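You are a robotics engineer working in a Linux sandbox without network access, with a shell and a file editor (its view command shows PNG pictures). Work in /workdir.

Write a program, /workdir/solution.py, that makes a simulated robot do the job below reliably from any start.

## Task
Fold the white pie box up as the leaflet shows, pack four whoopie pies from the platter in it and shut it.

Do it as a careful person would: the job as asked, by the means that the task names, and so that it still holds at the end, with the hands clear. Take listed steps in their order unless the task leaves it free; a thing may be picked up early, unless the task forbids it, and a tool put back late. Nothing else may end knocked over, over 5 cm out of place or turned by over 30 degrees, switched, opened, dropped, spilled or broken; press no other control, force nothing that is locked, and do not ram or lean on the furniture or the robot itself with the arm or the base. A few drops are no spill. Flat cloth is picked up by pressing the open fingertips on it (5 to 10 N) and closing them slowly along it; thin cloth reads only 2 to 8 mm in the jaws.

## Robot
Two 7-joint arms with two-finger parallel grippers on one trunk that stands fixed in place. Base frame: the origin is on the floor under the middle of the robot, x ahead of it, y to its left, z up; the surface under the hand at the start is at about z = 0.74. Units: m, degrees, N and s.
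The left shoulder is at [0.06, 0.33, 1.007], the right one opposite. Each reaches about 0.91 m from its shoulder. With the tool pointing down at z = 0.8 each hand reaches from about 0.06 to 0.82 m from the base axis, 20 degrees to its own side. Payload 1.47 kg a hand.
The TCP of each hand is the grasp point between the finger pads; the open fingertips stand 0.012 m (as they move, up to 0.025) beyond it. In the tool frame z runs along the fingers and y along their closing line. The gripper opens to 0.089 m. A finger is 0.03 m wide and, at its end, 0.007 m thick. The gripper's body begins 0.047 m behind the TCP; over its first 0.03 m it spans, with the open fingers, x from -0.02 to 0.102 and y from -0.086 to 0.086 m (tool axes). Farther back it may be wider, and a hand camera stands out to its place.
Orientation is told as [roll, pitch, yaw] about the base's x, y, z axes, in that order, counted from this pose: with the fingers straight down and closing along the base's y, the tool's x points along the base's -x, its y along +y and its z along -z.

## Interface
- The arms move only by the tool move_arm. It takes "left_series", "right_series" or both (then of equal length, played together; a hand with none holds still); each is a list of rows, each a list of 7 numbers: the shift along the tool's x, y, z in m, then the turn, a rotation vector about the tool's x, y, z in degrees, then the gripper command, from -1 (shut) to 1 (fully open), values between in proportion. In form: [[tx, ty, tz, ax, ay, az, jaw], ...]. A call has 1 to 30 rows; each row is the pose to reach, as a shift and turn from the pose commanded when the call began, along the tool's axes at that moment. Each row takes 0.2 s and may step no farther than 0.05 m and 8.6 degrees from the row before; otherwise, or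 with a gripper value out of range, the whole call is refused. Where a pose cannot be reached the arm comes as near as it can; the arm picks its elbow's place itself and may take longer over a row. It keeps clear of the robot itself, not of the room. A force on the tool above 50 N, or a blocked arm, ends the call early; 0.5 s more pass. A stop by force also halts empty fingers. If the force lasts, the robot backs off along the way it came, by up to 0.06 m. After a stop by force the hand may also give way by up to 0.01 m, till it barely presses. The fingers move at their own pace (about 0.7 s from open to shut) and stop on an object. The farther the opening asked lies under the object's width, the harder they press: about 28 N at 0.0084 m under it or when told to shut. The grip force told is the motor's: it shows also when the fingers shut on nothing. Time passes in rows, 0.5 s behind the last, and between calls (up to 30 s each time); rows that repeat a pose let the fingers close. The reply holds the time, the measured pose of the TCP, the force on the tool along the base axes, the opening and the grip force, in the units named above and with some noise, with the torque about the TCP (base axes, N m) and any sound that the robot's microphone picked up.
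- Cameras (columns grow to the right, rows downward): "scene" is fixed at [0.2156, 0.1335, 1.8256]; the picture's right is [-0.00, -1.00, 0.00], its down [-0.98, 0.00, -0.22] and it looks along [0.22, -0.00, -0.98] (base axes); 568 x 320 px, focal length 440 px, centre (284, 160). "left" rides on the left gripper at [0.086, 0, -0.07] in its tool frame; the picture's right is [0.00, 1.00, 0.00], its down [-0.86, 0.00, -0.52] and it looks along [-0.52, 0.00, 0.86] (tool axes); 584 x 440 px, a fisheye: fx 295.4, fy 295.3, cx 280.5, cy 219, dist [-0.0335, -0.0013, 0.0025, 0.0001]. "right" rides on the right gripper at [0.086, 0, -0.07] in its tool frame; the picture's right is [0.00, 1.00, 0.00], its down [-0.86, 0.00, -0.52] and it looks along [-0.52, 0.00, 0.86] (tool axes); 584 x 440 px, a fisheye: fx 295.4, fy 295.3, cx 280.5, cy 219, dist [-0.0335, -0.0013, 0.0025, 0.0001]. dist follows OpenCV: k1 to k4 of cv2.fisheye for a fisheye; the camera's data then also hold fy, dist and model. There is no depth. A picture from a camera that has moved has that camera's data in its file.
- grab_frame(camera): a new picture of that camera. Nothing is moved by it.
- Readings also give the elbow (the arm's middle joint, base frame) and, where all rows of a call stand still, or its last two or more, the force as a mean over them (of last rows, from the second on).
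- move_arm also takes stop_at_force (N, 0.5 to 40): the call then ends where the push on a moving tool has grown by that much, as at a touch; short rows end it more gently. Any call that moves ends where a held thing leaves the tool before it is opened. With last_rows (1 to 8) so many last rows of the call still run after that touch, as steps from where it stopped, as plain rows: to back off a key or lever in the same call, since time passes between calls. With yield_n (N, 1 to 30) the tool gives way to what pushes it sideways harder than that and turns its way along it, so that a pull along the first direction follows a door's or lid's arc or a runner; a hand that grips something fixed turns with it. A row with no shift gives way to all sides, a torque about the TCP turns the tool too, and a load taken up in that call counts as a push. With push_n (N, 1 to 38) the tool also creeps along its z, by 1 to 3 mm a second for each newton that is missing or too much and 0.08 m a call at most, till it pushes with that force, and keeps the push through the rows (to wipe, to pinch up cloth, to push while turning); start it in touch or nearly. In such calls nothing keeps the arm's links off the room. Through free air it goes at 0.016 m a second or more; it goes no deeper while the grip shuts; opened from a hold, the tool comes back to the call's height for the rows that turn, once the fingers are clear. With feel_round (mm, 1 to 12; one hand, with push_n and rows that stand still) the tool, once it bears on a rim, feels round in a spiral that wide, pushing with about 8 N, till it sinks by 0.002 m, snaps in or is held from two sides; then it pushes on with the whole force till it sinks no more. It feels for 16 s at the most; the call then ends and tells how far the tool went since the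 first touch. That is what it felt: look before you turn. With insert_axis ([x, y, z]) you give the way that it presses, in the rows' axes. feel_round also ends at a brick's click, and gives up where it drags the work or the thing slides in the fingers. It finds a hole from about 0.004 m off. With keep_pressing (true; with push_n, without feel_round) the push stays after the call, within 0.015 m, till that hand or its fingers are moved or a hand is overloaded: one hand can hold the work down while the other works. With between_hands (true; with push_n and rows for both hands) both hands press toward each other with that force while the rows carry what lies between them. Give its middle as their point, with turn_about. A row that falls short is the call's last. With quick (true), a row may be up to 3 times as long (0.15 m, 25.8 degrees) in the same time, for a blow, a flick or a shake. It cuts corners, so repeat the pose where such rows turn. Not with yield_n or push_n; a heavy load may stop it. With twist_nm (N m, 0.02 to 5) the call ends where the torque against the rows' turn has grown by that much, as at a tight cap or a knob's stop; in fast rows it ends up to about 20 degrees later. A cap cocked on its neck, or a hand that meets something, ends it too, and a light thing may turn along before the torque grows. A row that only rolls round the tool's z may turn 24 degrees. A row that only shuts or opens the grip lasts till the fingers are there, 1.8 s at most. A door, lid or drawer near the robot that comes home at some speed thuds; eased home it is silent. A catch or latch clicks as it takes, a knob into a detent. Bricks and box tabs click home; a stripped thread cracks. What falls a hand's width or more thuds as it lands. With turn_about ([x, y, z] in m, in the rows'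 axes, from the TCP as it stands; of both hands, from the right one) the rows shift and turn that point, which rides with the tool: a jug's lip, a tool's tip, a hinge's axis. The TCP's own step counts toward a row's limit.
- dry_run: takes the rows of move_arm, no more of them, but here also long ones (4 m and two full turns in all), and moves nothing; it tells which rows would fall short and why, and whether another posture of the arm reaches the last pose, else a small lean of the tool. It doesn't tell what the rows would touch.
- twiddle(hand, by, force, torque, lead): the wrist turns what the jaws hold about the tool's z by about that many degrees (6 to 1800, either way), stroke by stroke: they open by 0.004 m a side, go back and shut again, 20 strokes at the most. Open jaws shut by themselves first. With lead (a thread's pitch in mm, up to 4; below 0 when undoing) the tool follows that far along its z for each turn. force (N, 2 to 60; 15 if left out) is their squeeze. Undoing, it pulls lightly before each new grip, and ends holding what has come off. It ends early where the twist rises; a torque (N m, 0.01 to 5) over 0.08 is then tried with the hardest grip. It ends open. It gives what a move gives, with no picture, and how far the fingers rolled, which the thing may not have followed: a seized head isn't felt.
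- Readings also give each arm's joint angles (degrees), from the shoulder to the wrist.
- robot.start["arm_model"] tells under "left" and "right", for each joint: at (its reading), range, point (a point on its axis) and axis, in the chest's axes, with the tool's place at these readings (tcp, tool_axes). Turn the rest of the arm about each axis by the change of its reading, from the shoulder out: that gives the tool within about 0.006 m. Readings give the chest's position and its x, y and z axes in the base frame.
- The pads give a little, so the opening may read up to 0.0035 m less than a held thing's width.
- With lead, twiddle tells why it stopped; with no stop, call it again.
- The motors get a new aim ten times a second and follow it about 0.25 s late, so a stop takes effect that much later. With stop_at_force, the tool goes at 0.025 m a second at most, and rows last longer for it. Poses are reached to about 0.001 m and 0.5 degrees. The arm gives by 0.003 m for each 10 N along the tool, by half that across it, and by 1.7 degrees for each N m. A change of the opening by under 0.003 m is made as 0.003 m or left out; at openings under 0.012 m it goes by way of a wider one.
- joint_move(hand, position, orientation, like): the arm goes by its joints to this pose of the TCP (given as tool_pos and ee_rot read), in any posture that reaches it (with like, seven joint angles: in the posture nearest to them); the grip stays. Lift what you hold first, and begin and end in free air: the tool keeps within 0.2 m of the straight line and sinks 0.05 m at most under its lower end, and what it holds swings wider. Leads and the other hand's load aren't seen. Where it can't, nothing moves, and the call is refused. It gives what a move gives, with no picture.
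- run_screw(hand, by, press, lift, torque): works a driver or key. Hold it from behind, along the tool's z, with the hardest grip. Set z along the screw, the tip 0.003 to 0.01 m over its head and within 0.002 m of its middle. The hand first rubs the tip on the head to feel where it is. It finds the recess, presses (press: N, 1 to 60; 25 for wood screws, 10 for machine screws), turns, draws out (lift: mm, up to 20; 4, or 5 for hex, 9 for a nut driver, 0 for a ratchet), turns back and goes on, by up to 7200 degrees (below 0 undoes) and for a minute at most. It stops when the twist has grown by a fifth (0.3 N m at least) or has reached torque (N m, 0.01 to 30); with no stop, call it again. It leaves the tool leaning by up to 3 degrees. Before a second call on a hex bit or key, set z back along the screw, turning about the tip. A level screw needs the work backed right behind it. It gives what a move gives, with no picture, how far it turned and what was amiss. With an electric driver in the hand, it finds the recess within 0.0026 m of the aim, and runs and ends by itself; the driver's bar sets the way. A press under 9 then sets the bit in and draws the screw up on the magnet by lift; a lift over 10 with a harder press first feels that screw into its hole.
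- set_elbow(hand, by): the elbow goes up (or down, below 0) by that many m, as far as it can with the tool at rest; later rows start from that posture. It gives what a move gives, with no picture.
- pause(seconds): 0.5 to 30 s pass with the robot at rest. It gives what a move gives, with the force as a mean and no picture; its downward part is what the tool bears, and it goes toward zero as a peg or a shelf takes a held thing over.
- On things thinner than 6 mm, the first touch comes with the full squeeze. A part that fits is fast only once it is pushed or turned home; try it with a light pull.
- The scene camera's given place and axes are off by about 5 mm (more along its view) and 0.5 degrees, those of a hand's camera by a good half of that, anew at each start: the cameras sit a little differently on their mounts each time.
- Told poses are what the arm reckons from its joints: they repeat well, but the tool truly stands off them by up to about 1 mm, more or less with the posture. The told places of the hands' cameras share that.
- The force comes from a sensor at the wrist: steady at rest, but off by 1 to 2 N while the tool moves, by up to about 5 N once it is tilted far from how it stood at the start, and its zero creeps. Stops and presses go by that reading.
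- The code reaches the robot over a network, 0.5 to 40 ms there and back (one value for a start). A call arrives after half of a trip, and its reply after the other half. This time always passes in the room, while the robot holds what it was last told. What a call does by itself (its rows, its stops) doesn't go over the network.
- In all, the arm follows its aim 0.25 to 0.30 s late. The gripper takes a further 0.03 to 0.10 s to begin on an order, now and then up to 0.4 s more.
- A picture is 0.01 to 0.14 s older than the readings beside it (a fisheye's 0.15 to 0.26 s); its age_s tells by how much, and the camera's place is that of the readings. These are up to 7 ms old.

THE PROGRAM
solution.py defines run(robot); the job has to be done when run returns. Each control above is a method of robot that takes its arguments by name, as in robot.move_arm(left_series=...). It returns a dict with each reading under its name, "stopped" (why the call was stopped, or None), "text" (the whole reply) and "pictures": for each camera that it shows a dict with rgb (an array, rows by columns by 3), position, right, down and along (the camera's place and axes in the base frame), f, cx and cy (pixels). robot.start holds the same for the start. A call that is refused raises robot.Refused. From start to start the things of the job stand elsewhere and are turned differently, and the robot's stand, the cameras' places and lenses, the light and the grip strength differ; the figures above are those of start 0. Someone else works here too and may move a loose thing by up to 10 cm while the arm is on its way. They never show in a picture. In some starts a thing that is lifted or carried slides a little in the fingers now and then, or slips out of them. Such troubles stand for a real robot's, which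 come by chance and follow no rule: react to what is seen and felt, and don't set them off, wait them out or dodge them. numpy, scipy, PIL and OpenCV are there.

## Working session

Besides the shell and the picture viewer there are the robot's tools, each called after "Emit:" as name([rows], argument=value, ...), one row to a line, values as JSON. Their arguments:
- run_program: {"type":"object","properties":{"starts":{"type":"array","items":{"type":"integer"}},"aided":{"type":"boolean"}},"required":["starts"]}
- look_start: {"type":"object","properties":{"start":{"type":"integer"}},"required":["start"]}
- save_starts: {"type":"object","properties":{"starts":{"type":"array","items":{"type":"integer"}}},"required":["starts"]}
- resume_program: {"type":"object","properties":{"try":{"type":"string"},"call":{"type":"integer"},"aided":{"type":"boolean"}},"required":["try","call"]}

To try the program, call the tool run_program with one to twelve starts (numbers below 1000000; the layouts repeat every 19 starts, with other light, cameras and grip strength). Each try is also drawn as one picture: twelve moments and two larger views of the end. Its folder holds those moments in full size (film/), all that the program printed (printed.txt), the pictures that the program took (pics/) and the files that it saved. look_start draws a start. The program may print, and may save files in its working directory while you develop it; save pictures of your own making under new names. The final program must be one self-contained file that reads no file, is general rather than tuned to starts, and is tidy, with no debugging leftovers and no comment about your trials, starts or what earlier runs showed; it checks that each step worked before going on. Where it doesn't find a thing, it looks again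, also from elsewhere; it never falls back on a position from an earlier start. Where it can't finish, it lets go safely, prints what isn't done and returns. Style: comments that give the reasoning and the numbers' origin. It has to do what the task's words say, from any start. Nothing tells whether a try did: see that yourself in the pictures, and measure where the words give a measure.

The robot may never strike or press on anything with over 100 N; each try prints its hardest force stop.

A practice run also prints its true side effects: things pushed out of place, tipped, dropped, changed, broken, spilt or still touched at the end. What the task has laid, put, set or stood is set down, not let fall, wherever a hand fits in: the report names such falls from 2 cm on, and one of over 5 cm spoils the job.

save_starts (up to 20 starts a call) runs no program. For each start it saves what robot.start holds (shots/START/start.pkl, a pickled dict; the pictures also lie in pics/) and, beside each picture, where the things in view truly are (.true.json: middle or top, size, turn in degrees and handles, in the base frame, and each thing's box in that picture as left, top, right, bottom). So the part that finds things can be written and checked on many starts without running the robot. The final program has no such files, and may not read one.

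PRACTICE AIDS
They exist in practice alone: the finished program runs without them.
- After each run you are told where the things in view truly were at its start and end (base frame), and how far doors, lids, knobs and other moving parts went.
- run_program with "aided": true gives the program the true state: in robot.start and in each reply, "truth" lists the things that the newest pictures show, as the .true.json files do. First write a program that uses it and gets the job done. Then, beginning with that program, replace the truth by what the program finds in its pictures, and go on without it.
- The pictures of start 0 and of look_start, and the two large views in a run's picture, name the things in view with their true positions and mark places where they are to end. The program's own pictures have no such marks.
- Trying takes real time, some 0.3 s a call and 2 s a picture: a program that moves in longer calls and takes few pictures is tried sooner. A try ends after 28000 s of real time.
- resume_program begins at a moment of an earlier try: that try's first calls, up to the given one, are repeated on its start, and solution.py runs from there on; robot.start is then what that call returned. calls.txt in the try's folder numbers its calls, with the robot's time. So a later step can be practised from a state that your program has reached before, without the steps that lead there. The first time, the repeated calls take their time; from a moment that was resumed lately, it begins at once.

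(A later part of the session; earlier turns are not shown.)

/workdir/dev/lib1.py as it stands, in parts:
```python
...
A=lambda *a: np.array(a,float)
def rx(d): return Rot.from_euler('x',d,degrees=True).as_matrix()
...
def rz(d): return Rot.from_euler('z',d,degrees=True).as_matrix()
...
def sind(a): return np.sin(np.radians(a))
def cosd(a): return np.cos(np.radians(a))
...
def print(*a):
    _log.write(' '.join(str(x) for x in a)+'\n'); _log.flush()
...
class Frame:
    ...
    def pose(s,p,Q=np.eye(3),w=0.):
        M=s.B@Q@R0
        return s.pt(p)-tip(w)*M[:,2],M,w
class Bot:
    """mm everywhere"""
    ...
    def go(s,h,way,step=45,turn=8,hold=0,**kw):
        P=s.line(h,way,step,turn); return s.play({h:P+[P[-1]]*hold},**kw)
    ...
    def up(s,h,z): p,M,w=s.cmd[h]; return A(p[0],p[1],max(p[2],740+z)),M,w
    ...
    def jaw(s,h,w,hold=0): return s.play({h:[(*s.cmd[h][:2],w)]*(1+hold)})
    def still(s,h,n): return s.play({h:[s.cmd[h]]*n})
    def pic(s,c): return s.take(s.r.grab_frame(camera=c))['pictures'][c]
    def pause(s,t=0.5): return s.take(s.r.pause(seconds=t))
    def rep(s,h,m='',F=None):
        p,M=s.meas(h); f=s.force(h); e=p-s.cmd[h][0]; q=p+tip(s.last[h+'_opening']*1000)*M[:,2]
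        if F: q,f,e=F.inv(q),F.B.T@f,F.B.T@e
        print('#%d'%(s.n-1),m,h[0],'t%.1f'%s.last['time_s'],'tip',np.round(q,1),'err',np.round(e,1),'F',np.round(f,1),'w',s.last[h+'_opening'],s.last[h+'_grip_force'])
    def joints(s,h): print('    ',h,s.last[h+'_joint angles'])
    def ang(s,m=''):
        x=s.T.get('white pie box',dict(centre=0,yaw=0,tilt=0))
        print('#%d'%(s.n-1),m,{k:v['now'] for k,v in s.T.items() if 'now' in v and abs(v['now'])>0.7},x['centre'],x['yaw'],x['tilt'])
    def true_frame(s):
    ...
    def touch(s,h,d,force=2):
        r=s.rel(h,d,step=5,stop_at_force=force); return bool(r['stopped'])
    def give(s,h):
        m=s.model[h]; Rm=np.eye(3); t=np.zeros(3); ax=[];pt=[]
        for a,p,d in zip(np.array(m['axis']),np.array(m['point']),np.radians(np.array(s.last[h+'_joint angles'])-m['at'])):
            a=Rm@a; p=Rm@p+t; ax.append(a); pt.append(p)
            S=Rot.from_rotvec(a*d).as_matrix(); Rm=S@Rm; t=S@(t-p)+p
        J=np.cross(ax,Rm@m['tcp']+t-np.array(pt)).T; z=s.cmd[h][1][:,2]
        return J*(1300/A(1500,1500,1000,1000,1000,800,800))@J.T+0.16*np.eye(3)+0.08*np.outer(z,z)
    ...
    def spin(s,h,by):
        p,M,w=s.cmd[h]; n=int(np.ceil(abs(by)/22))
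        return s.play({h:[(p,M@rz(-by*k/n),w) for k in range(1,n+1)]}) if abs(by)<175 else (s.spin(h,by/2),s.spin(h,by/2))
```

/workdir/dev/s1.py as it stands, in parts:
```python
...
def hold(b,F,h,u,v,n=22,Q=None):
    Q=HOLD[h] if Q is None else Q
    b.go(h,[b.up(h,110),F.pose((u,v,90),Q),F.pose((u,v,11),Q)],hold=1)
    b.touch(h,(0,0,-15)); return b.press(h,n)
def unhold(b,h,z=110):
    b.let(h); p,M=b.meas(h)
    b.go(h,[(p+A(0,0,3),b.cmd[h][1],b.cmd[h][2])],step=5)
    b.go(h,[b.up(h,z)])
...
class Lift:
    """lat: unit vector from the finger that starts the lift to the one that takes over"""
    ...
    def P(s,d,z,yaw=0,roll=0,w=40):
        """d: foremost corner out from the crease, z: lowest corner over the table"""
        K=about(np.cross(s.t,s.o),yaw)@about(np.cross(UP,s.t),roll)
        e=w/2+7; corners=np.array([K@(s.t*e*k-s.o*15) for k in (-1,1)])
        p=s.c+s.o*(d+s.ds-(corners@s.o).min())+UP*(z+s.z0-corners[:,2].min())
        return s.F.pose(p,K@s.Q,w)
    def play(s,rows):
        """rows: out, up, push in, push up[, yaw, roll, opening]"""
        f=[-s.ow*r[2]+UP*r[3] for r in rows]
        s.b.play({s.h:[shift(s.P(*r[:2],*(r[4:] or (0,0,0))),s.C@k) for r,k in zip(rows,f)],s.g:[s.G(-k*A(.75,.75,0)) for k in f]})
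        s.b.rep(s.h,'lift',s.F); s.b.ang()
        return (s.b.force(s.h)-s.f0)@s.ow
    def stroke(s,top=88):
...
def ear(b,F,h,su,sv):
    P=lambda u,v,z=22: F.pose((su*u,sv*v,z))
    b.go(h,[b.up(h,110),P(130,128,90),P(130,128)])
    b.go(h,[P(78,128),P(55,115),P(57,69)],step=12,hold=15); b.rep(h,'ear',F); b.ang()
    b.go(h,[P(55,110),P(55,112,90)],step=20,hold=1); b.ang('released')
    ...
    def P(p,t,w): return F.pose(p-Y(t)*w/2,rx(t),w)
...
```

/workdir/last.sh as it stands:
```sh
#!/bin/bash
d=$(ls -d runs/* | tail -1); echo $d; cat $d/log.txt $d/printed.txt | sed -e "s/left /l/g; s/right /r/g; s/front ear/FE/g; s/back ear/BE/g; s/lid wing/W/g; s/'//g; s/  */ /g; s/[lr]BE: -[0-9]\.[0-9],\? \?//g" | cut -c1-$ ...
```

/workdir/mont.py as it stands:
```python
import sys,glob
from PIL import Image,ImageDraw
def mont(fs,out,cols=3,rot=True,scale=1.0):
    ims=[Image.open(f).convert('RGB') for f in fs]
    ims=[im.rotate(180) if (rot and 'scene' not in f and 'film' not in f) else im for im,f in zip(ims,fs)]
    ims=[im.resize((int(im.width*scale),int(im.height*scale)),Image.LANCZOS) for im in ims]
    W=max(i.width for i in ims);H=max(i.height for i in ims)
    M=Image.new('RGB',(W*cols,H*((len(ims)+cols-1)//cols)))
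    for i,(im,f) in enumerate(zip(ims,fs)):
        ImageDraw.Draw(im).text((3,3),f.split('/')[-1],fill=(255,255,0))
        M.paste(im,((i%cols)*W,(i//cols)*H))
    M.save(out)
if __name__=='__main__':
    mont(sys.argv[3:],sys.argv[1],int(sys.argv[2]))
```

```bash
cd /workdir; ./last.sh 200
```

```text
runs/026_start0
 >> 2 [stopped in row 4 (rhand): the held thing lthe tool; the commanded pose is now the measured one]
 RESUME
#3 down r t165.6 tip [ -0.4 -83.8 7.7] err [-0.4 -0.5 0.4] F [0.4 0.7 0.6] w 0.0293 2.1
#3 {inner wall: 58.4, front wall: 89.0, wall top: 96.7, rside: 90.0, lFE: 89.6, rFE: 89.6, lside: 90.0, } [0.433, 0.26, 0.741] -1.0 0
#3 L l t165.6 tip [91.5 34.6 21.7] err [0. 0. 0.] F [-0.3 0.4 1.1] w 0.0027 24.4
#4 close r t166.7 tip [ -0.5 -85.6 7.9] err [-0.5 0.6 1.2] F [-0. 0.9 1.8] w 0.0254 8.5
#4 {inner wall: 63.4, front wall: 88.8, wall top: 96.3, rside: 89.9, lFE: 89.5, rFE: 89.5, lside: 90.0, } [0.433, 0.26, 0.742] -1.0 0
#4 L l t166.7 tip [91.5 34.7 21.7] err [-0. 0.1 0. ] F [-0.1 1.1 0.9] w 0.0027 24.9
#5 shut r t168.2 tip [ -0.2 -86.9 7.8] err [-0.2 -0.3 1.2] F [-0.6 -0.4 2.7] w 0.0226 25.6
#5 {inner wall: 74.4, front wall: 88.7, wall top: 88.7, rside: 89.8, lFE: 89.5, rFE: 89.5, lside: 89.8} [0.433, 0.259, 0.741] -1.0 0
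#6 z9 r t169.5 tip [ 0. -86.6 9.1] err [ 0. -0.2 -0.5] F [-0.5 -1.8 -1. ] w 0.0215 22.2
#6 {inner wall: 79.5, front wall: 88.7, wall top: 85.2, rside: 89.8, lFE: 89.5, rFE: 89.5, lside: 89.7} [0.433, 0.26, 0.742] -1.0 0
#6 L l t169.5 tip [92. 35.8 22.1] err [0.5 1.3 0.4] F [0.5 2.8 1.2] w 0.0027 24.7
#7 z12 r t170.8 tip [ -0.6 -87.9 10.8] err [-0.5 -0.9 -1.8] F [-0.6 -2.4 -2.5] w 0.0191 21.5
#7 {inner wall: 87.8, front wall: 88.8, wall top: 79.8, rside: 89.9, lFE: 89.5, rFE: 89.5, lside: 89.6} [0.433, 0.26, 0.743] -1.0 1
#7 L l t170.8 tip [92.1 35.6 22.7] err [0.6 1.2 0.9] F [1.2 4. 2.6] w 0.0027 25.2
#8 z15 r t172.7 tip [ -0.6 -90.6 13.4] err [-0.4 -1.9 -2.2] F [-0.3 -3.2 -4. ] w 0.0117 27.7
#8 {inner wall: 107.4, front wall: 89.7, wall top: 70.0, rside: 90.3, lFE: 89.6, rFE: 89.6, lside: 89.2} [0.433, 0.261, 0.745] -1.0 1
#8 L l t172.7 tip [92.1 36.1 23.3] err [0.7 1.6 1.6] F [0.8 4.5 4.1] w 0.0027 25.1
#9 z18 r t174.0 tip [ -1.1 -93.4 15.6] err [-0.8 -0.9 -2.7] F [ 1. -0.5 -7. ] w 0.0117 27.1
#9 {inner wall: 107.9, front wall: 89.7, wall top: 69.9, rside: 90.3, lFE: 89.6, rFE: 89.6, lside: 89.1} [0.432, 0.258, 0.747] -1.0 2
#9 L l t174.0 tip [91.9 33.8 24.4] err [ 0.4 -0.6 2.6] F [-0.7 2.2 6.9] w 0.0031 24.9
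#10 z21 r t175.3 tip [ -0.6 -93.1 18. ] err [-0.2 -0.5 -3.2] F [ 0.9 -1.3 -9.4] w 0.0117 27.5
#10 {inner wall: 108.1, front wall: 89.7, wall top: 69.8, rside: 90.4, lFE: 89.6, rFE: 89.6, lside: 89.1} [0.433, 0.259, 0.749] -1.0 2
#10 L l t175.3 tip [92.1 34. 25.8] err [ 0.7 -0.3 4. ] F [-0.5 2.4 9.4] w 0.0031 24.9
#12 z15 r t176.7 tip [ -0.4 -92.6 14.2] err [-0.2 -0.4 -0.9] F [-0.2 -2.4 -4.8] w 0.0097 22.6
#12 {inner wall: 109.5, front wall: 89.9, wall top: 70.6, rside: 90.5, lFE: 89.6, rFE: 89.6, lside: 89.1} [0.433, 0.26, 0.746] -1.0 1
#13 z9 r t178.0 tip [ 0.1 -92.6 9.3] err [-0. 0.4 0.3] F [-0.2 -1.6 0.3] w 0.0097 21.8
#13 {inner wall: 108.8, front wall: 89.9, wall top: 71.4, rside: 90.4, lFE: 89.6, rFE: 89.6, lside: 89.1, } [0.433, 0.26, 0.743] -1.0 0
#14 z6 r t179.3 tip [ 0.1 -92.7 8. ] err [-0.1 0.3 2. ] F [-1.2 -2.3 3.4] w 0.0094 22.1
#14 {inner wall: 108.5, front wall: 89.9, wall top: 71.7, rside: 90.1, lFE: 89.6, rFE: 89.6, lside: 89.1, } [0.433, 0.261, 0.742] -1.0 0
#16 open {inner wall: 104.1, front wall: 89.7, wall top: 74.8, rside: 89.8, lFE: 89.6, rFE: 89.6, lside: 88.5} [0.432, 0.26, 0.742] -1.0 1
#17 ROLLED {rside: 89.7, wall top: 75.5, inner wall: 103.5, front wall: 89.6, rFE: 89.6, lFE: 89.6, lside: 88.5} [0.432, 0.26, 0.742] -1.0 1
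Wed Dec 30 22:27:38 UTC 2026
```

```bash
cd /workdir; tail -3 runs/026_start0/calls.txt; cat > dev/r.py <<'E'
def run(robot):
    b=Bot(robot); b.pic('scene'); h=R
    F=b.true_frame()
    b.jaw(L,40,2); b.go(L,[b.up(L,120)]); b.go(L,[F.pose((60,120,140),rz(90),0)])
    b.go(h,[F.pose((0,-90,100))],hold=3); b.pic('right'); b.ang()
    b.go(h,[F.pose((0,-90,64))],hold=1); b.touch(h,(0,0,-15)); b.rep(h,'touch',F); b.ang()
    p,M,w=b.cmd[h]; C=b.give(h)
    for n in (5,10,15,20,28):
        r=b.go(h,[(p+C@A(0,0,-n),M,w)],hold=3); b.rep(h,'p%d'%n,F); b.ang()
    print(r['text'])
    b.still(h,15); b.ang()
    b.go(h,[F.pose((0,-90,100))],hold=3); b.ang('free')
    b.go(h,[F.pose((0,-20,120),rx(0),80)],hold=3); b.pic('right'); b.pause(5); b.ang()
E
cat dev/lib1.py dev/s1.py dev/r.py > solution.py
```

```text
107 179.3 s grab_frame
108 181.7 s move_arm
109 183.2 s move_arm
```

Emit:
resume_program(try="026_start0", call=109, aided=true)

```text
start 0: the program ran to its end; ended at 209 s after 18 calls; force stops 0; side effects: none; picture: runs/027_start0/film.png
truly, at the start (base frame, m): white pie box middle [0.443, 0.244, 0.741], turned -5.0 degrees; whoopie pie middle [0.549, -0.105, 0.766], turned 172.0 degrees; white pie box inside top [0.443, 0.246, 0.743], turned -5.0 degrees; whoopie pie middle [0.598, -0.183, 0.766], turned 102.0 degrees; whoopie pie middle [0.476, -0.151, 0.766], turned -118.0 degrees; whoopie pie middle [0.525, -0.229, 0.766], turned 32.0 degrees; white pie box front wall middle [0.431, 0.122, 0.741], turned to -0.0 degrees (shut 90.0, open 0.0); white pie box wall top middle [0.428, 0.093, 0.741], turned to -0.0 degrees (shut 90.0, open 0.0); platter middle [0.537, -0.167, 0.746], turned 32.0 degrees; white pie box inner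 wall middle [0.426, 0.065, 0.741], turned to 0.0 degrees (shut 90.0, open 0.0); white pie box right front ear middle [0.548, 0.111, 0.741], turned to -0.0 degrees (shut 90.0, open 0.0); white pie box left front ear middle [0.315, 0.133, 0.741], turned to -0.0 degrees (shut 90.0, open 0.0); white pie box right side middle [0.559, 0.233, 0.741], turned to 0.0 degrees (shut 90.0, open 0.0); white pie box left side middle [0.326, 0.255, 0.741], turned to 0.0 degrees (shut 90.0, open 0.0); white pie box back wall middle [0.454, 0.366, 0.741], turned to -0.0 degrees (shut 90.0, open 0.0); leaflet middle [0.745, 0.223, 0.873], turned -92.0 degrees
truly, at the end (base frame, m): white pie box middle [0.43, 0.256, 0.741], turned -1.0 degrees; whoopie pie middle [0.549, -0.105, 0.766], turned 172.0 degrees; white pie box inside top [0.43, 0.258, 0.743], turned -1.0 degrees; whoopie pie middle [0.598, -0.183, 0.766], turned 102.0 degrees; whoopie pie middle [0.476, -0.151, 0.766], turned -118.0 degrees; whoopie pie middle [0.525, -0.229, 0.766], turned 32.0 degrees; white pie box wall top middle [0.428, 0.163, 0.793], turned to 85.0 degrees (shut 90.0, open 0.0); white pie box inner wall middle [0.428, 0.167, 0.768], turned to 94.2 degrees (shut 90.0, open 0.0); white pie box front wall middle [0.428, 0.159, 0.767], turned to 89.4 degrees (shut 90.0, open 0.0); white pie box right back ear middle [0.527, 0.376, 0.767], turned to -5.2 degrees (shut 90.0, open 0.0); white pie box right side middle [0.522, 0.254, 0.767], turned to 88.9 degrees (shut 90.0, open 0.0); white pie box left side middle [0.338, 0.258, 0.767], turned to 88.9 degrees (shut 90.0, open 0.0); white pie box right front ear middle [0.491, 0.161, 0.768], turned to 89.6 degrees (shut 90.0, open 0.0); white pie box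 left front ear middle [0.365, 0.164, 0.768], turned to 89.6 degrees (shut 90.0, open 0.0); white pie box back wall middle [0.433, 0.379, 0.742], turned to 0.1 degrees (shut 90.0, open 0.0); white pie box left back ear middle [0.339, 0.38, 0.767], turned to -3.3 degrees (shut 90.0, open 0.0)
truly, parts that move: white pie box front wall turns from 90 (shut) to 0 (open) degrees: -0 at the start, -0 to 89.9 on the way, 89.4 at the end; white pie box wall top turns from 90 (shut) to 0 (open) degrees: -0 at the start, -0 to 96.9 on the way, 85 at the end; white pie box inner wall turns from 90 (shut) to 0 (open) degrees: 0 at the start, 0 to 109.5 on the way, 94.2 at the end; white pie box right front ear turns from 90 (shut) to 0 (open) degrees: -0 at the start, -0 to 89.6 on the way, 89.6 at the end; white pie box left front ear turns from 90 (shut) to 0 (open) degrees: -0 at the start, -0 to 89.6 on the way, 89.6 at the end; white pie box right side turns from 90 (shut) to 0 (open) degrees: 0 at the start, 0 to 90.5 on the way, 88.9 at the end; white pie box left side turns from 90 (shut) to 0 (open) degrees: 0 at the start, 0 to 90 on the way, 88.9 at the end; white pie box back wall turns from 90 (shut) to 0 (open) degrees: -0 at the start, -0 to 0.7 on the way, 0.1 at the end
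```

```bash
cd /workdir; ./last.sh 220; d=$(ls -d runs/* | tail -1); python mont.py /tmp/m.png 2 $(ls $d/pics/*right.png | tail -2); ls runs/002_start0/pics runs/003_start0/pics
```

```text
runs/027_start0
#6 {wall top: 75.6, inner wall: 103.4, front wall: 89.6, lFE: 89.6, rFE: 89.6, lside: 88.5, rside: 89.7, } [0.432, 0.26, 0.742] -1.0 0
 >> 8 [heard: click, click]
#8 touch r t190.4 tip [ -0.3 -89.9 55.2] err [0. 0. 0.] F [ 0.2 0.1 -0.3] w 0.0 20.6
#8 {wall top: 80.5, inner wall: 98.6, front wall: 89.5, lFE: 89.6, rFE: 89.6, lside: 88.7, rside: 88.7, } [0.433, 0.26, 0.742] -1.0 0
#9 p5 r t191.8 tip [ -0.7 -90.6 54.8] err [0.4 0.6 3.5] F [0.9 1.1 3.1] w 0.0 22.0
#9 {wall top: 80.5, inner wall: 98.6, front wall: 89.5, lFE: 89.6, rFE: 89.6, lside: 88.7, rside: 88.7, } [0.433, 0.26, 0.742] -1.0 0
#10 p10 r t193.1 tip [ -0.7 -90.5 54.6] err [1.3 2. 7.2] F [-0.3 -0.5 8.4] w 0.0 22.2
#10 {wall top: 80.5, inner wall: 98.6, front wall: 89.5, lFE: 89.6, rFE: 89.6, lside: 88.7, rside: 88.7, } [0.433, 0.26, 0.742] -1.0 0
#11 p15 r t194.4 tip [ -0.7 -90.5 54.5] err [ 2. 3.2 11. ] F [-0. -0.2 12.8] w 0.0 22.0
#11 {wall top: 80.5, inner wall: 98.6, front wall: 89.5, lFE: 89.6, rFE: 89.6, lside: 88.7, rside: 88.7, } [0.433, 0.26, 0.742] -1.0 0
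#12 p20 r t195.7 tip [ -0.6 -90.5 54.5] err [ 2.9 4.5 14.8] F [ 0.9 0.8 16. ] w 0.0 21.5
#12 {wall top: 80.7, inner wall: 98.4, front wall: 89.5, lFE: 89.6, rFE: 89.6, lside: 88.7, rside: 88.7, } [0.433, 0.26, 0.742] -1.0 0
#13 p28 r t197.1 tip [ -0.7 -90.3 54. ] err [ 4.2 6.6 20.6] F [ 2.3 1.1 22.5] w 0.0 22.2
#13 {wall top: 83.6, inner wall: 95.5, front wall: 89.5, lFE: 89.6, rFE: 89.6, lside: 88.9, rside: 88.9, } [0.433, 0.26, 0.742] -1.0 0
time_s: 197.1
left_tool_pos: [0.4945, 0.3788, 0.904]
left_ee_rot: [0.0, 0.2, 89.0]
left_wrist_force: [0.5, 0.8, -0.2]
left_mean force: [0.44, 0.85, -0.21]
left_moment: [-0.12, 0.08, -0.01]
left_opening: 0.0
left_grip_force: 22.9
left_joint angles: [79.2, -14.7, -82.9, 129.2, -17.9, 54.0, -83.7]
left_elbow: [0.098, 0.4069, 1.292]
right_tool_pos: [0.4294, 0.1689, 0.8182]
right_ee_rot: [1.4, -0.5, -1.0]
right_wrist_force: [2.3, 0.9, 22.6]
right_mean force: [2.29, 1.05, 22.5]
right_moment: [0.03, 0.21, -0.02]
right_opening: 0.0
right_grip_force: 22.2
right_joint angles: [39.8, 38.6, 17.2, 89.6, -13.0, 52.3, -117.9]
right_elbow: [0.2211, -0.176, 1.2049]
rjoints allow a turn about the tools z of: [330.0, -80.0]
chest position: [-0.0003, -0.0001, 1.007]
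chest axes: [[1.0, 0.0, 0.0003], [0.0, 1.0, 0.0001], [-0.0003, -0.0001, 1.0]]
#14 {wall top: 84.9, inner wall: 94.2, front wall: 89.5, lFE: 89.6, rFE: 89.6, lside: 88.9, rside: 88.9, } [0.433, 0.26, 0.742] -1.0 0
#15 free {wall top: 85.0, inner wall: 94.2, front wall: 89.4, rFE: 89.6, lFE: 89.6, rside: 88.9, lside: 88.9} [0.43, 0.256, 0.741] -1.0 0
#18 {wall top: 85.0, inner wall: 94.2, front wall: 89.4, rside: 88.9, lside: 88.9, rFE: 89.6, lFE: 89.6, } [0.43, 0.256, 0.741] -1.0 0
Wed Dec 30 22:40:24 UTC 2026
runs/002_start0/pics:
000_left.json
000_left.png
000_right.json
000_right.png
000_scene.json
000_scene.png
002_left.json
002_left.png
004_left.json
004_left.png
007_left.json
007_left.png
009_left.json
009_left.png
011_left.json
011_left.png
014_left.json
014_left.png
016_left.json
016_left.png
018_left.json
018_left.png
021_left.json
021_left.png

runs/003_start0/pics:
000_left.json
000_left.png
000_right.json
000_right.png
000_scene.json
000_scene.png
003_left.json
003_left.png
007_left.json
007_left.png
010_left.json
010_left.png
014_left.json
014_left.png
017_left.json
017_left.png
021_left.json
021_left.png
024_left.json
024_left.png
027_left.json
027_left.png
031_left.json
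031_left.png
034_left.json
034_left.png
038_left.json
038_left.png
041_left.json
041_left.png
045_left.json
045_left.png
048_left.json
048_left.png
051_left.json
051_left.png
055_left.json
055_left.png
058_left.json
058_left.png
062_left.json
062_left.png
065_left.json
065_left.png
069_left.json
069_left.png
072_left.json
072_left.png
076_left.json
076_left.png
079_left.json
079_left.png
083_left.json
083_left.png
```

View /tmp/m.png

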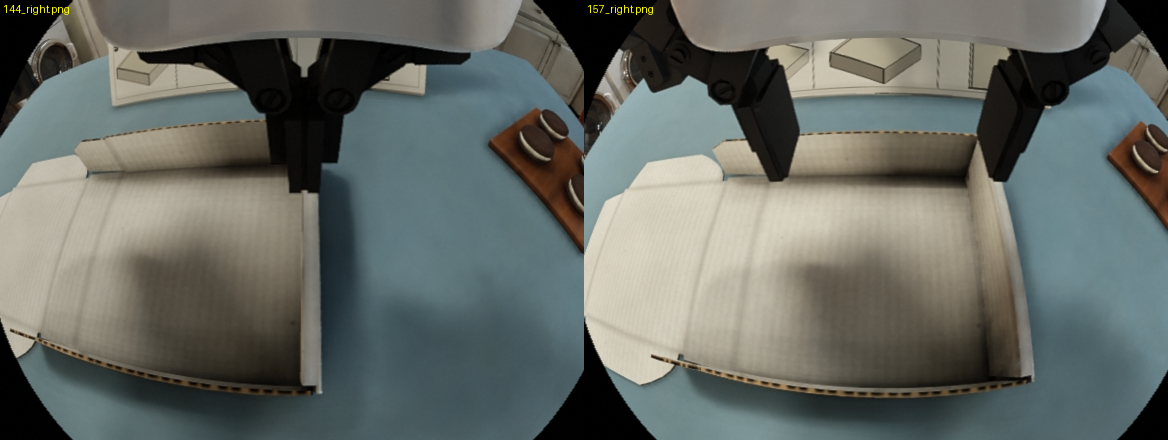

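```bash
cd /workdir; ls *.png /tmp/*.png 2>/dev/null | head -40; python mont.py /tmp/m.png 3 runs/002_start0/pics/0{04,07,09,11,14,16}_left.png; cat tools.py
```

```text
/tmp/m.png
/tmp/m1.png
/tmp/m2.png
import json,numpy as np,cv2
from PIL import Image
def load(p):
    c=json.load(open(p.replace('.png','.json')))
    c={k:(np.array(v) if isinstance(v,list) else v) for k,v in c.items()}
    c['rgb']=np.array(Image.open(p).convert('RGB'))
    return c
def project(c,P):
    d=np.asarray(P,float)-c['position']
    x,y,z=d@c['right'],d@c['down'],d@c['along']
    if c.get('model')=='fisheye':
        r=np.hypot(x,y)+1e-12; th=np.arctan2(r,z); k=c['dist']
        td=th*(1+k[0]*th**2+k[1]*th**4+k[2]*th**6+k[3]*th**8)
        return np.stack([c['cx']+c['f']*td*x/r,c['cy']+c['fy']*td*y/r],-1)
    return np.stack([c['cx']+c['f']*x/z,c['cy']+c['f']*y/z],-1)
def ortho(c,o,ex,ey,w,h,s):
    u,v=np.meshgrid(np.arange(w)*s,np.arange(h)*s)
    P=np.asarray(o)+u[...,None]*np.asarray(ex)+v[...,None]*np.asarray(ey)
    q=project(c,P).astype(np.float32)
    return cv2.remap(c['rgb'],q[...,0],q[...,1],cv2.INTER_CUBIC)
```

View /tmp/m.png

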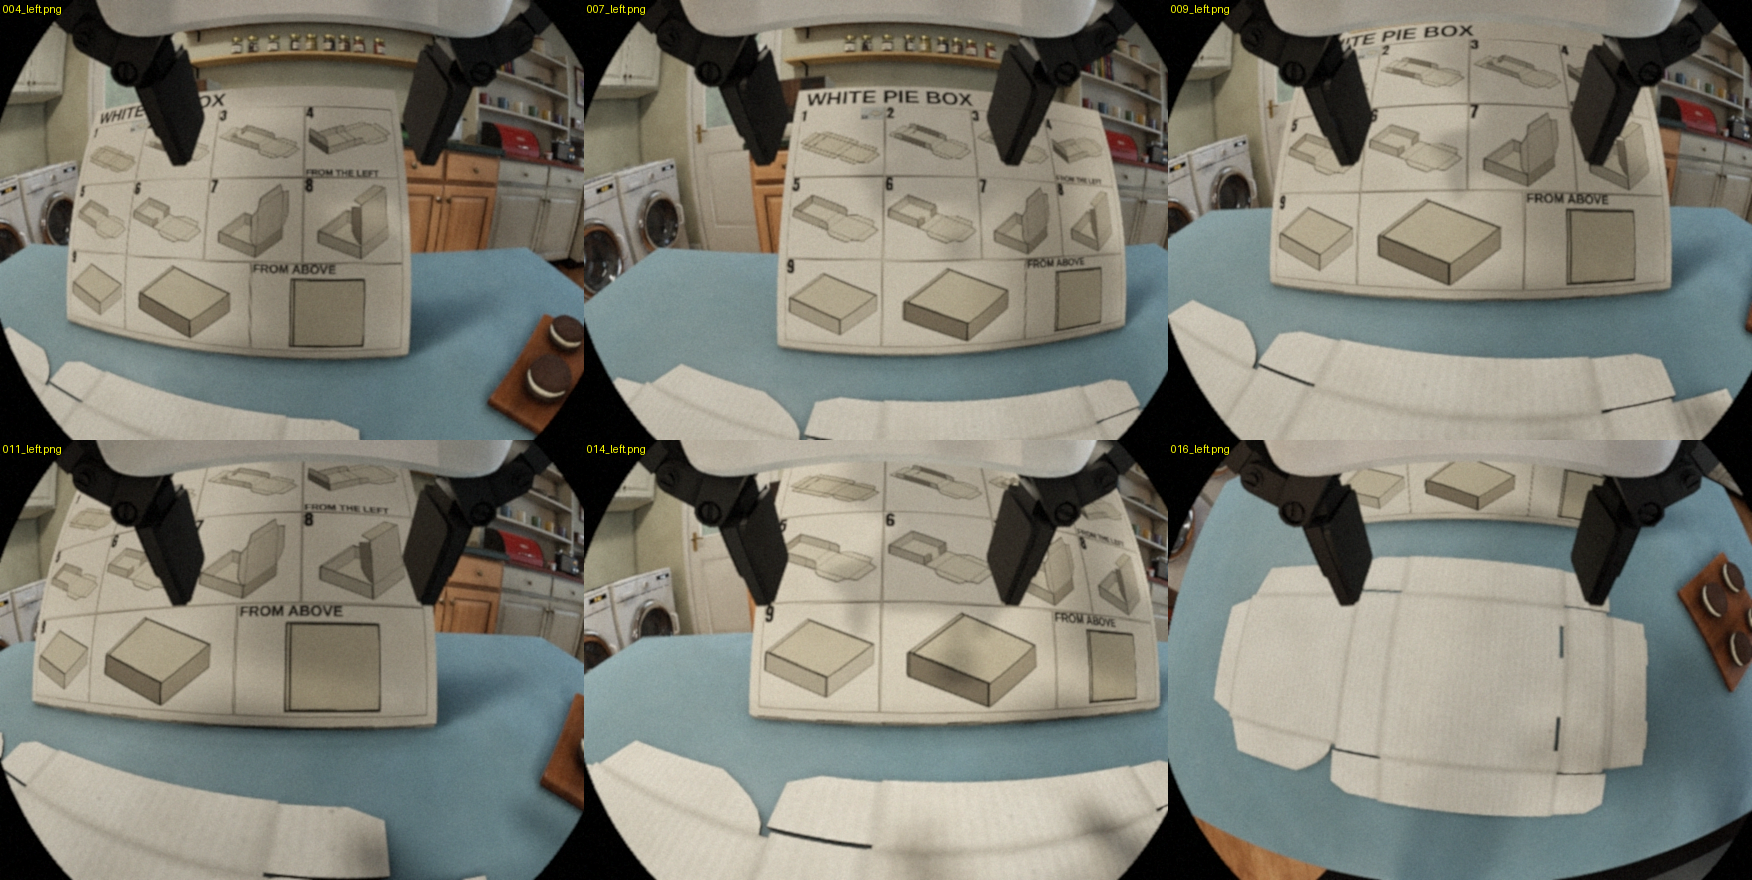

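```bash
cd /workdir; tail -2 runs/027_start0/calls.txt; cat > dev/s2.py <<'E'
def slide(b,F,G):
    h=R; P=lambda K,z,w: K.pose((0,-93,z),np.eye(3),w)
    b.go(h,[b.up(h,110),P(F,100,40),P(F,25,40)]); b.go(h,[P(F,25,18)],hold=1); b.go(h,[P(F,25,0)],hold=3); b.rep(h,'grip',F)
    n=int(max(np.linalg.norm(G.o-F.o)/15,abs(G.yaw-F.yaw)/2))+1
    b.go(h,[P(Frame(*(F.o+(G.o-F.o)*k/n)[:2],F.yaw+(G.yaw-F.yaw)*k/n),25,0) for k in range(1,n+1)],hold=2); b.rep(h,'slid',G)
    b.go(h,[P(G,25,36)],hold=2); b.go(h,[P(G,100,36)]); b.ang()
def over(K,top,wait=20):
    l=K.len; r=.72*l
    K.play([(l,.42*l,0,0,-2,4,0),(l,.46*l,0,0,0,0,0)])
    rows=[(l*cosd(a)+1.5,min(r,l*sind(a)-8),3*(a>50),0,0,0,0) for a in (45,60,75,90)]
    for a in np.linspace(90,top,int((top-90)/11)+2)[1:]:
        rows.append((r*cosd(a)+1.5*sind(a),1.5+r*sind(a)-1.5*cosd(a),5*sind(a),5*cosd(a),0,0,0))
    K.play(rows+rows[-1:]*wait)
    K.play([((r+e)*cosd(a),(r+e)*sind(a)+3,0,0,0,0,0) for a,e in ((top-8,0),(top-25,2),(top-45,5),(105,12),(90,22),(85,60))])
def wing(b,F,sg,top):
    K=Lift(b,F,L,(sg*87,235),(sg,0),(0,sg),np.eye(3),42.5,6,12,(-sg*5,235-sg*15))
    print('n',K.stroke()); over(K,top); b.joints(L); b.joints(R)
    b.go(L,[F.pose((sg*90,300,130))]); unhold(b,R)
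def flap(b,F,top):
    b.go(L,[F.pose((0,380,130))]); b.spin(L,270); b.joints(L)
    K=Lift(b,F,L,(0,330.5),(0,1),(1,0),rz(-90),42.5,6,12,(-15,230))
    print('n',K.stroke()); over(K,top); b.joints(L); b.joints(R)
    unhold(b,R)
E
cat > dev/r.py <<'E'
def run(robot):
    b=Bot(robot); b.pic('scene')
    F=b.true_frame(); b.spin(L,-90)
    G=Frame(420,130,0); slide(b,F,G); b.pic('scene'); F=b.true_frame(); print(F.o,F.yaw)
    hold(b,F,R,0,10,17)
    ear(b,F,L,-1,1); ear(b,F,L,1,1)
    b.go(L,[F.pose((0,300,130))])
    unhold(b,R); b.pic('scene'); b.pause(); b.ang('EARS DONE'); F=b.true_frame()
    wing(b,F,-1,160); b.pic('scene'); b.pause(); b.ang('WING DONE'); F=b.true_frame()
    wing(b,F,1,160); b.pic('scene'); b.pause(); b.ang('WING DONE'); F=b.true_frame()
    flap(b,F,172); b.pic('scene'); b.pause(); b.ang('FLAP DONE')
E
cat dev/lib1.py dev/s1.py dev/s2.py dev/r.py > solution.py
```

```text
126 203.6 s grab_frame
127 209.2 s pause
```

Emit:
resume_program(try="027_start0", call=127, aided=true)

```text
start 0: the simulator could not run this start; take another
```

```bash
cd /workdir; cat > last.sh <<'E'
#!/bin/bash
d=$(ls -d runs/* | tail -1); echo $d; cat $d/log.txt $d/printed.txt | sed -e "s/left /l/g; s/right /r/g; s/front ear/FE/g; s/back ear/BE/g; s/lid wing/W/g; s/'//g; s/  */ /g; s/[lr]BE: -[0-9]\.[0-9],\? \?//g" | if [ -n "$2" ]; then sed -e 's/\(wall top\|inner wall\|front wall\|[lr]FE\|[lr]side\): [-0-9.]*,\? \?//g'; else cat; fi | cut -c1-${1:-260}; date
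E
./last.sh 200 x
```

```text
runs/027_start0
#6 {} [0.432, 0.26, 0.742] -1.0 0
 >> 8 [heard: click, click]
#8 touch r t190.4 tip [ -0.3 -89.9 55.2] err [0. 0. 0.] F [ 0.2 0.1 -0.3] w 0.0 20.6
#8 {} [0.433, 0.26, 0.742] -1.0 0
#9 p5 r t191.8 tip [ -0.7 -90.6 54.8] err [0.4 0.6 3.5] F [0.9 1.1 3.1] w 0.0 22.0
#9 {} [0.433, 0.26, 0.742] -1.0 0
#10 p10 r t193.1 tip [ -0.7 -90.5 54.6] err [1.3 2. 7.2] F [-0.3 -0.5 8.4] w 0.0 22.2
#10 {} [0.433, 0.26, 0.742] -1.0 0
#11 p15 r t194.4 tip [ -0.7 -90.5 54.5] err [ 2. 3.2 11. ] F [-0. -0.2 12.8] w 0.0 22.0
#11 {} [0.433, 0.26, 0.742] -1.0 0
#12 p20 r t195.7 tip [ -0.6 -90.5 54.5] err [ 2.9 4.5 14.8] F [ 0.9 0.8 16. ] w 0.0 21.5
#12 {} [0.433, 0.26, 0.742] -1.0 0
#13 p28 r t197.1 tip [ -0.7 -90.3 54. ] err [ 4.2 6.6 20.6] F [ 2.3 1.1 22.5] w 0.0 22.2
#13 {} [0.433, 0.26, 0.742] -1.0 0
time_s: 197.1
left_tool_pos: [0.4945, 0.3788, 0.904]
left_ee_rot: [0.0, 0.2, 89.0]
left_wrist_force: [0.5, 0.8, -0.2]
left_mean force: [0.44, 0.85, -0.21]
left_moment: [-0.12, 0.08, -0.01]
left_opening: 0.0
left_grip_force: 22.9
left_joint angles: [79.2, -14.7, -82.9, 129.2, -17.9, 54.0, -83.7]
left_elbow: [0.098, 0.4069, 1.292]
right_tool_pos: [0.4294, 0.1689, 0.8182]
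right_ee_rot: [1.4, -0.5, -1.0]
right_wrist_force: [2.3, 0.9, 22.6]
right_mean force: [2.29, 1.05, 22.5]
right_moment: [0.03, 0.21, -0.02]
right_opening: 0.0
right_grip_force: 22.2
right_joint angles: [39.8, 38.6, 17.2, 89.6, -13.0, 52.3, -117.9]
right_elbow: [0.2211, -0.176, 1.2049]
rjoints allow a turn about the tools z of: [330.0, -80.0]
chest position: [-0.0003, -0.0001, 1.007]
chest axes: [[1.0, 0.0, 0.0003], [0.0, 1.0, 0.0001], [-0.0003, -0.0001, 1.0]]
#14 {} [0.433, 0.26, 0.742] -1.0 0
#15 free {} [0.43, 0.256, 0.741] -1.0 0
#18 {} [0.43, 0.256, 0.741] -1.0 0
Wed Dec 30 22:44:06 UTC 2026
```

Emit:
resume_program(try="027_start0", call=127, aided=true)

```text
start 0: the program crashed; ended at 287 s after 45 calls; force stops 2, the hardest at 61 N; side effects: pie box lid is still touched; pie box right back ear is still touched; picture: runs/029_start0/film.png
truly, at the start (base frame, m): white pie box middle [0.443, 0.244, 0.741], turned -5.0 degrees; whoopie pie middle [0.549, -0.105, 0.766], turned 172.0 degrees; white pie box inside top [0.443, 0.246, 0.743], turned -5.0 degrees; whoopie pie middle [0.598, -0.183, 0.766], turned 102.0 degrees; whoopie pie middle [0.476, -0.151, 0.766], turned -118.0 degrees; whoopie pie middle [0.525, -0.229, 0.766], turned 32.0 degrees; white pie box front wall middle [0.431, 0.122, 0.741], turned to -0.0 degrees (shut 90.0, open 0.0); white pie box wall top middle [0.428, 0.093, 0.741], turned to -0.0 degrees (shut 90.0, open 0.0); platter middle [0.537, -0.167, 0.746], turned 32.0 degrees; white pie box inner wall middle [0.426, 0.065, 0.741], turned to 0.0 degrees (shut 90.0, open 0.0); white pie box right front ear middle [0.548, 0.111, 0.741], turned to -0.0 degrees (shut 90.0, open 0.0); white pie box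 left front ear middle [0.315, 0.133, 0.741], turned to -0.0 degrees (shut 90.0, open 0.0); white pie box right side middle [0.559, 0.233, 0.741], turned to 0.0 degrees (shut 90.0, open 0.0); white pie box left side middle [0.326, 0.255, 0.741], turned to 0.0 degrees (shut 90.0, open 0.0); white pie box back wall middle [0.454, 0.366, 0.741], turned to -0.0 degrees (shut 90.0, open 0.0); leaflet middle [0.745, 0.223, 0.873], turned -92.0 degrees
truly, at the end (base frame, m): white pie box middle [0.432, 0.129, 0.742], turned 0.0 degrees; whoopie pie middle [0.549, -0.105, 0.766], turned 172.0 degrees; white pie box inside top [0.432, 0.131, 0.743], turned 0.0 degrees; whoopie pie middle [0.598, -0.183, 0.766], turned 102.0 degrees; whoopie pie middle [0.476, -0.151, 0.766], turned -118.0 degrees; whoopie pie middle [0.525, -0.229, 0.766], turned 32.0 degrees; white pie box back wall middle [0.431, 0.251, 0.741], turned to -0.0 degrees (shut 90.0, open 0.0); white pie box lid middle [0.43, 0.368, 0.741], turned to 0.0 degrees (shut 90.0, open 0.0); white pie box right back ear middle [0.495, 0.225, 0.768], turned to 84.9 degrees (shut 90.0, open 0.0); white pie box right lid wing middle [0.537, 0.373, 0.742], turned to 0.4 degrees (shut 90.0, open 0.0); white pie box left back ear middle [0.368, 0.225, 0.768], turned to 84.3 degrees (shut 90.0, open 0.0); white pie box lid flap middle [0.429, 0.481, 0.742], turned to 0.1 degrees (shut 90.0, open 0.0); white pie box left lid wing middle [0.324, 0.371, 0.749], turned to 22.3 degrees (shut 90.0, open 0.0); white pie box right side middle [0.524, 0.13, 0.767], turned to 88.9 degrees (shut 90.0, open 0.0); white pie box left side middle [0.34, 0.128, 0.767], turned to 88.9 degrees (shut 90.0, open 0.0); white pie box inner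 wall middle [0.433, 0.039, 0.768], turned to 94.8 degrees (shut 90.0, open 0.0)
truly, parts that move: white pie box front wall turns from 90 (shut) to 0 (open) degrees: -0 at the start, -0 to 90.5 on the way, 89.5 at the end; white pie box wall top turns from 90 (shut) to 0 (open) degrees: -0 at the start, -0 to 96.9 on the way, 84.4 at the end; white pie box inner wall turns from 90 (shut) to 0 (open) degrees: 0 at the start, 0 to 109.5 on the way, 94.8 at the end; white pie box right front ear turns from 90 (shut) to 0 (open) degrees: -0 at the start, -18.3 to 145.1 on the way, 89.6 at the end; white pie box left front ear turns from 90 (shut) to 0 (open) degrees: -0 at the start, -16.2 to 143.5 on the way, 89.6 at the end; white pie box right side turns from 90 (shut) to 0 (open) degrees: 0 at the start, 0 to 142.9 on the way, 88.9 at the end; white pie box left side turns from 90 (shut) to 0 (open) degrees: 0 at the start, 0 to 142 on the way, 88.9 at the end; white pie box back wall turns from 90 (shut) to 0 (open) degrees: -0 at the start, -0.1 to 0.7 on the way, -0 at the end
Traceback (most recent call last):
  File "solution.py", line 274, in run
    wing(b,F,1,160); b.pic('scene'); b.pause(); b.ang('WING DONE'); F=b.true_frame()
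    ~~~~^^^^^^^^^^^
  File "solution.py", line 258, in wing
    print('n',K.stroke()); over(K,top); b.joints(L); b.joints(R)
              ~~~~~~~~^^
  File "solution.py", line 183, in stroke
    s.play([(l+4,0,0,-2,5,0)]+[(l,0,N*k,-2.5,5,0) for k in (0,.3,.65,1,1)])
    ~~~~~~^^^^^^^^^^^^^^^^^^^^^^^^^^^^^^^^^^^^^^^^^^^^^^^^^^^^^^^^^^^^^^^^^
  File "solution.py", line 178, in play
    s.b.play({s.h:[shift(s.P(*r[:2],*(r[4:] or (0,0,0))),s.C@k) for r,k in zip(rows,f)],s.g:[s.G(-k*A(.75,.75,0)) for k in f]})
    ~~~~~~~~^^^^^^^^^^^^^^^^^^^^^^^^^^^^^^^^^^^^^^^^^^^^^^^^^^^^^^^^^^^^^^^^^^^^^^^^^^^^^^^^^^^^^^^^^^^^^^^^^^^^^^^^^^^^^^^^^^^
  File "solution.py", line 59, in play
    r=s.take(s.r.move_arm(**a,**kw))
             ~~~~~~~~~~~~^^^^^^^^^^
Refused: row 1 steps farther than a row can; nothing moved
```

```bash
cd /workdir; ls runs | tail -3; d=$(ls -d runs/* | tail -1); [ $d != runs/027_start0 ] && ./last.sh 200 x
```

```text
026_start0
027_start0
029_start0
runs/029_start0
#5 grip r t214.7 tip [ -0.6 -93.1 24.7] err [-0.4 -0.1 0.3] F [ 0.1 0.3 -0.1] w 0.0097 28.1
#6 slid r t217.4 tip [ -0.6 -93. 24.7] err [-0.5 -0.1 0.3] F [ 0.4 -0.1 -0. ] w 0.0097 28.9
#8 {} [0.42, 0.131, 0.742] 0.0 0
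[420.36749503 130.62471388 740. ] -0.27904645500559466
#12 press r t224.2 tip [419.8 140.9 744.1] err [3.5 3.2 8.9] F [ 0.5 1.6 13. ] w 0.0 22.2
#14 ear l t232.6 tip [-57.1 68.2 23. ] err [-0.1 -0.7 1. ] F [ 1.2 0.3 -0.3] w 0.0 22.7
#14 {lBE: 150.1, } [0.421, 0.131, 0.741] 0.0 0
#15 released {lBE: 84.4, } [0.421, 0.131, 0.741] 0.0 0
#17 ear l t242.9 tip [56.4 68.5 22.5] err [-0.6 -0.3 0.5] F [-0.2 0.6 -0. ] w 0.0 22.4
#17 {rBE: 148.4, lBE: 84.4} [0.421, 0.131, 0.741] 0.0 0
#18 released {rBE: 83.6, lBE: 84.4} [0.421, 0.131, 0.741] 0.0 0
#23 EARS DONE {lBE: 84.4, rBE: 83.6} [0.421, 0.131, 0.742] 0.0 0
#25 table l t255.3 tip [-155.3 234.3 0.4] err [0. 0. 0.] F [ 0.9 -0.2 0.8] w 0.0402 0.0
#28 press r t261.0 tip [427.2 380.1 744.2] err [ 5.4 6.5 24.2] F [ 0.4 -1.9 22.9] w 0.0 21.9
#29 lift l t262.7 tip [-147. 235.1 0.3] err [-5.3 -1.2 -1.2] F [-9.7 0.3 1.7] w 0.0402 0.1
#29 {rBE: 83.5, lBE: 84.3, } [0.421, 0.132, 0.742] 0.0 0
 ds -0.16758643735098808
#30 lift l t268.1 tip [-113.2 230.8 32.5] err [-10.4 -4.5 -0.5] F [-28.7 -4.5 12.2] w 0.0402 0.0
#30 {lW: 63.4, lBE: 84.3, rBE: 83.5, } [0.434, 0.13, 0.742] 0.0 0
#31 lift l t269.8 tip [-145.8 234.7 16.1] err [-0.2 -0.2 -0.2] F [ 0.5 0.2 -0.3] w 0.0402 0.1
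#31 {lW: 30.1, rBE: 83.5, lBE: 84.3, } [0.433, 0.13, 0.742] 0.0 0
n 29.57535293487783
#32 lift l t270.7 tip [-144.8 234.6 20.2] err [-0.6 -0.4 0.3] F [ 0.4 0.6 -0.1] w 0.0 22.2
#32 {lW: 30.1, rBE: 83.5, lBE: 84.3, } [0.432, 0.13, 0.742] 0.0 0
 >> 33 [stops so far: 1, the hardest at 55 N, stopped in row 12 (lhand): the force on the tool passed its limit at 55 N (the readings are from after the stop) (hand on the other arm); the commanded po
 HOLD LOST stopped in row 12 (lhand): the force on the tool passed its limit at 55 N (the readings are from after the stop) (hand on the other arm); the commanded pose is now the measured one
#33 lift l t273.6 tip [-83.1 228. 18.7] err [0. 0. 0.] F [-2.5 1.5 2.6] w 0.0 0.1
#33 {lW: 26.1, lBE: 84.3, rBE: 83.5, } [0.444, 0.128, 0.741] 1.0 0
 >> 34 [stops so far: 1, the hardest at 55 N]
#34 lift l t275.3 tip [-109.3 233.7 95.1] err [ 0.7 -1.4 1.5] F [-0.1 1.1 -0.1] w 0.0 0.0
#34 {lW: 22.3, rBE: 83.5, lBE: 84.3, } [0.433, 0.127, 0.742] 0.0 0
 l[43.9, -54.3, -54.2, 163.3, -46.4, 65.7, -150.8]
 r[43.5, 65.1, 24.4, 69.4, -2.7, 17.4, -128.5]
 >> 35 [stops so far: 1, the hardest at 55 N]
 >> 36 [stops so far: 1, the hardest at 55 N]
 >> 37 [stops so far: 1, the hardest at 55 N]
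#39 WING DONE {lW: 22.3, rBE: 83.5, lBE: 84.3, } [0.432, 0.127, 0.742] 0.0 0
 >> 40 [stops so far: 2, the hardest at 61 N, stopped in row 6 (rhand): the force on the tool passed its limit at 61 N (the readings are from after the stop) (hand on the other arm); the commanded pos
 >> 41 [stops so far: 2, the hardest at 61 N]
#41 table l t282.4 tip [ 21.8 264.1 105.1] err [0. 0. 0.] F [1.9 0.9 1.8] w 0.0402 0.0
 >> 42 [stops so far: 2, the hardest at 61 N]
 >> 43 [stops so far: 2, the hardest at 61 N]
 >> 44 [stops so far: 2, the hardest at 61 N]
#44 press r t286.7 tip [468.4 321.5 743.9] err [ 4.9 5.6 22.6] F [ 2.2 2.3 23.3] w 0.0012 2.5
Traceback (most recent call last):
 File "solution.py", line 274, in run
 wing(b,F,1,160); b.pic(scene); b.pause(); b.ang(WING DONE); F=b.true_frame()
 ~~~~^^^^^^^^^^^
 File "solution.py", line 258, in wing
 print(n,K.stroke()); over(K,top); b.joints(L); b.joints(R)
 ~~~~~~~~^^
 File "solution.py", line 183, in stroke
 s.play([(l+4,0,0,-2,5,0)]+[(l,0,N*k,-2.5,5,0) for k in (0,.3,.65,1,1)])
 ~~~~~~^^^^^^^^^^^^^^^^^^^^^^^^^^^^^^^^^^^^^^^^^^^^^^^^^^^^^^^^^^^^^^^^^
 File "solution.py", line 178, in play
 s.b.play({s.h:[shift(s.P(*r[:2],*(r[4:] or (0,0,0))),s.C@k) for r,k in zip(rows,f)],s.g:[s.G(-k*A(.75,.75,0)) for k in f]})
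 ~~~~~~~~^^^^^^^^^^^^^^^^^^^^^^^^^^^^^^^^^^^^^^^^^^^^^^^^^^^^^^^^^^^^^^^^^^^^^^^^^^^^^^^^^^^^^^^^^^^^^^^^^^^^^^^^^^^^^^^^^^^
 File "solution.py", line 59, in play
 r=s.take(s.r.move_arm(**a,**kw))
 ~~~~~~~~~~~~^^^^^^^^^^
Refused: row 1 steps farther than a row can; nothing moved
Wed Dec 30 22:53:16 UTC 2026
```

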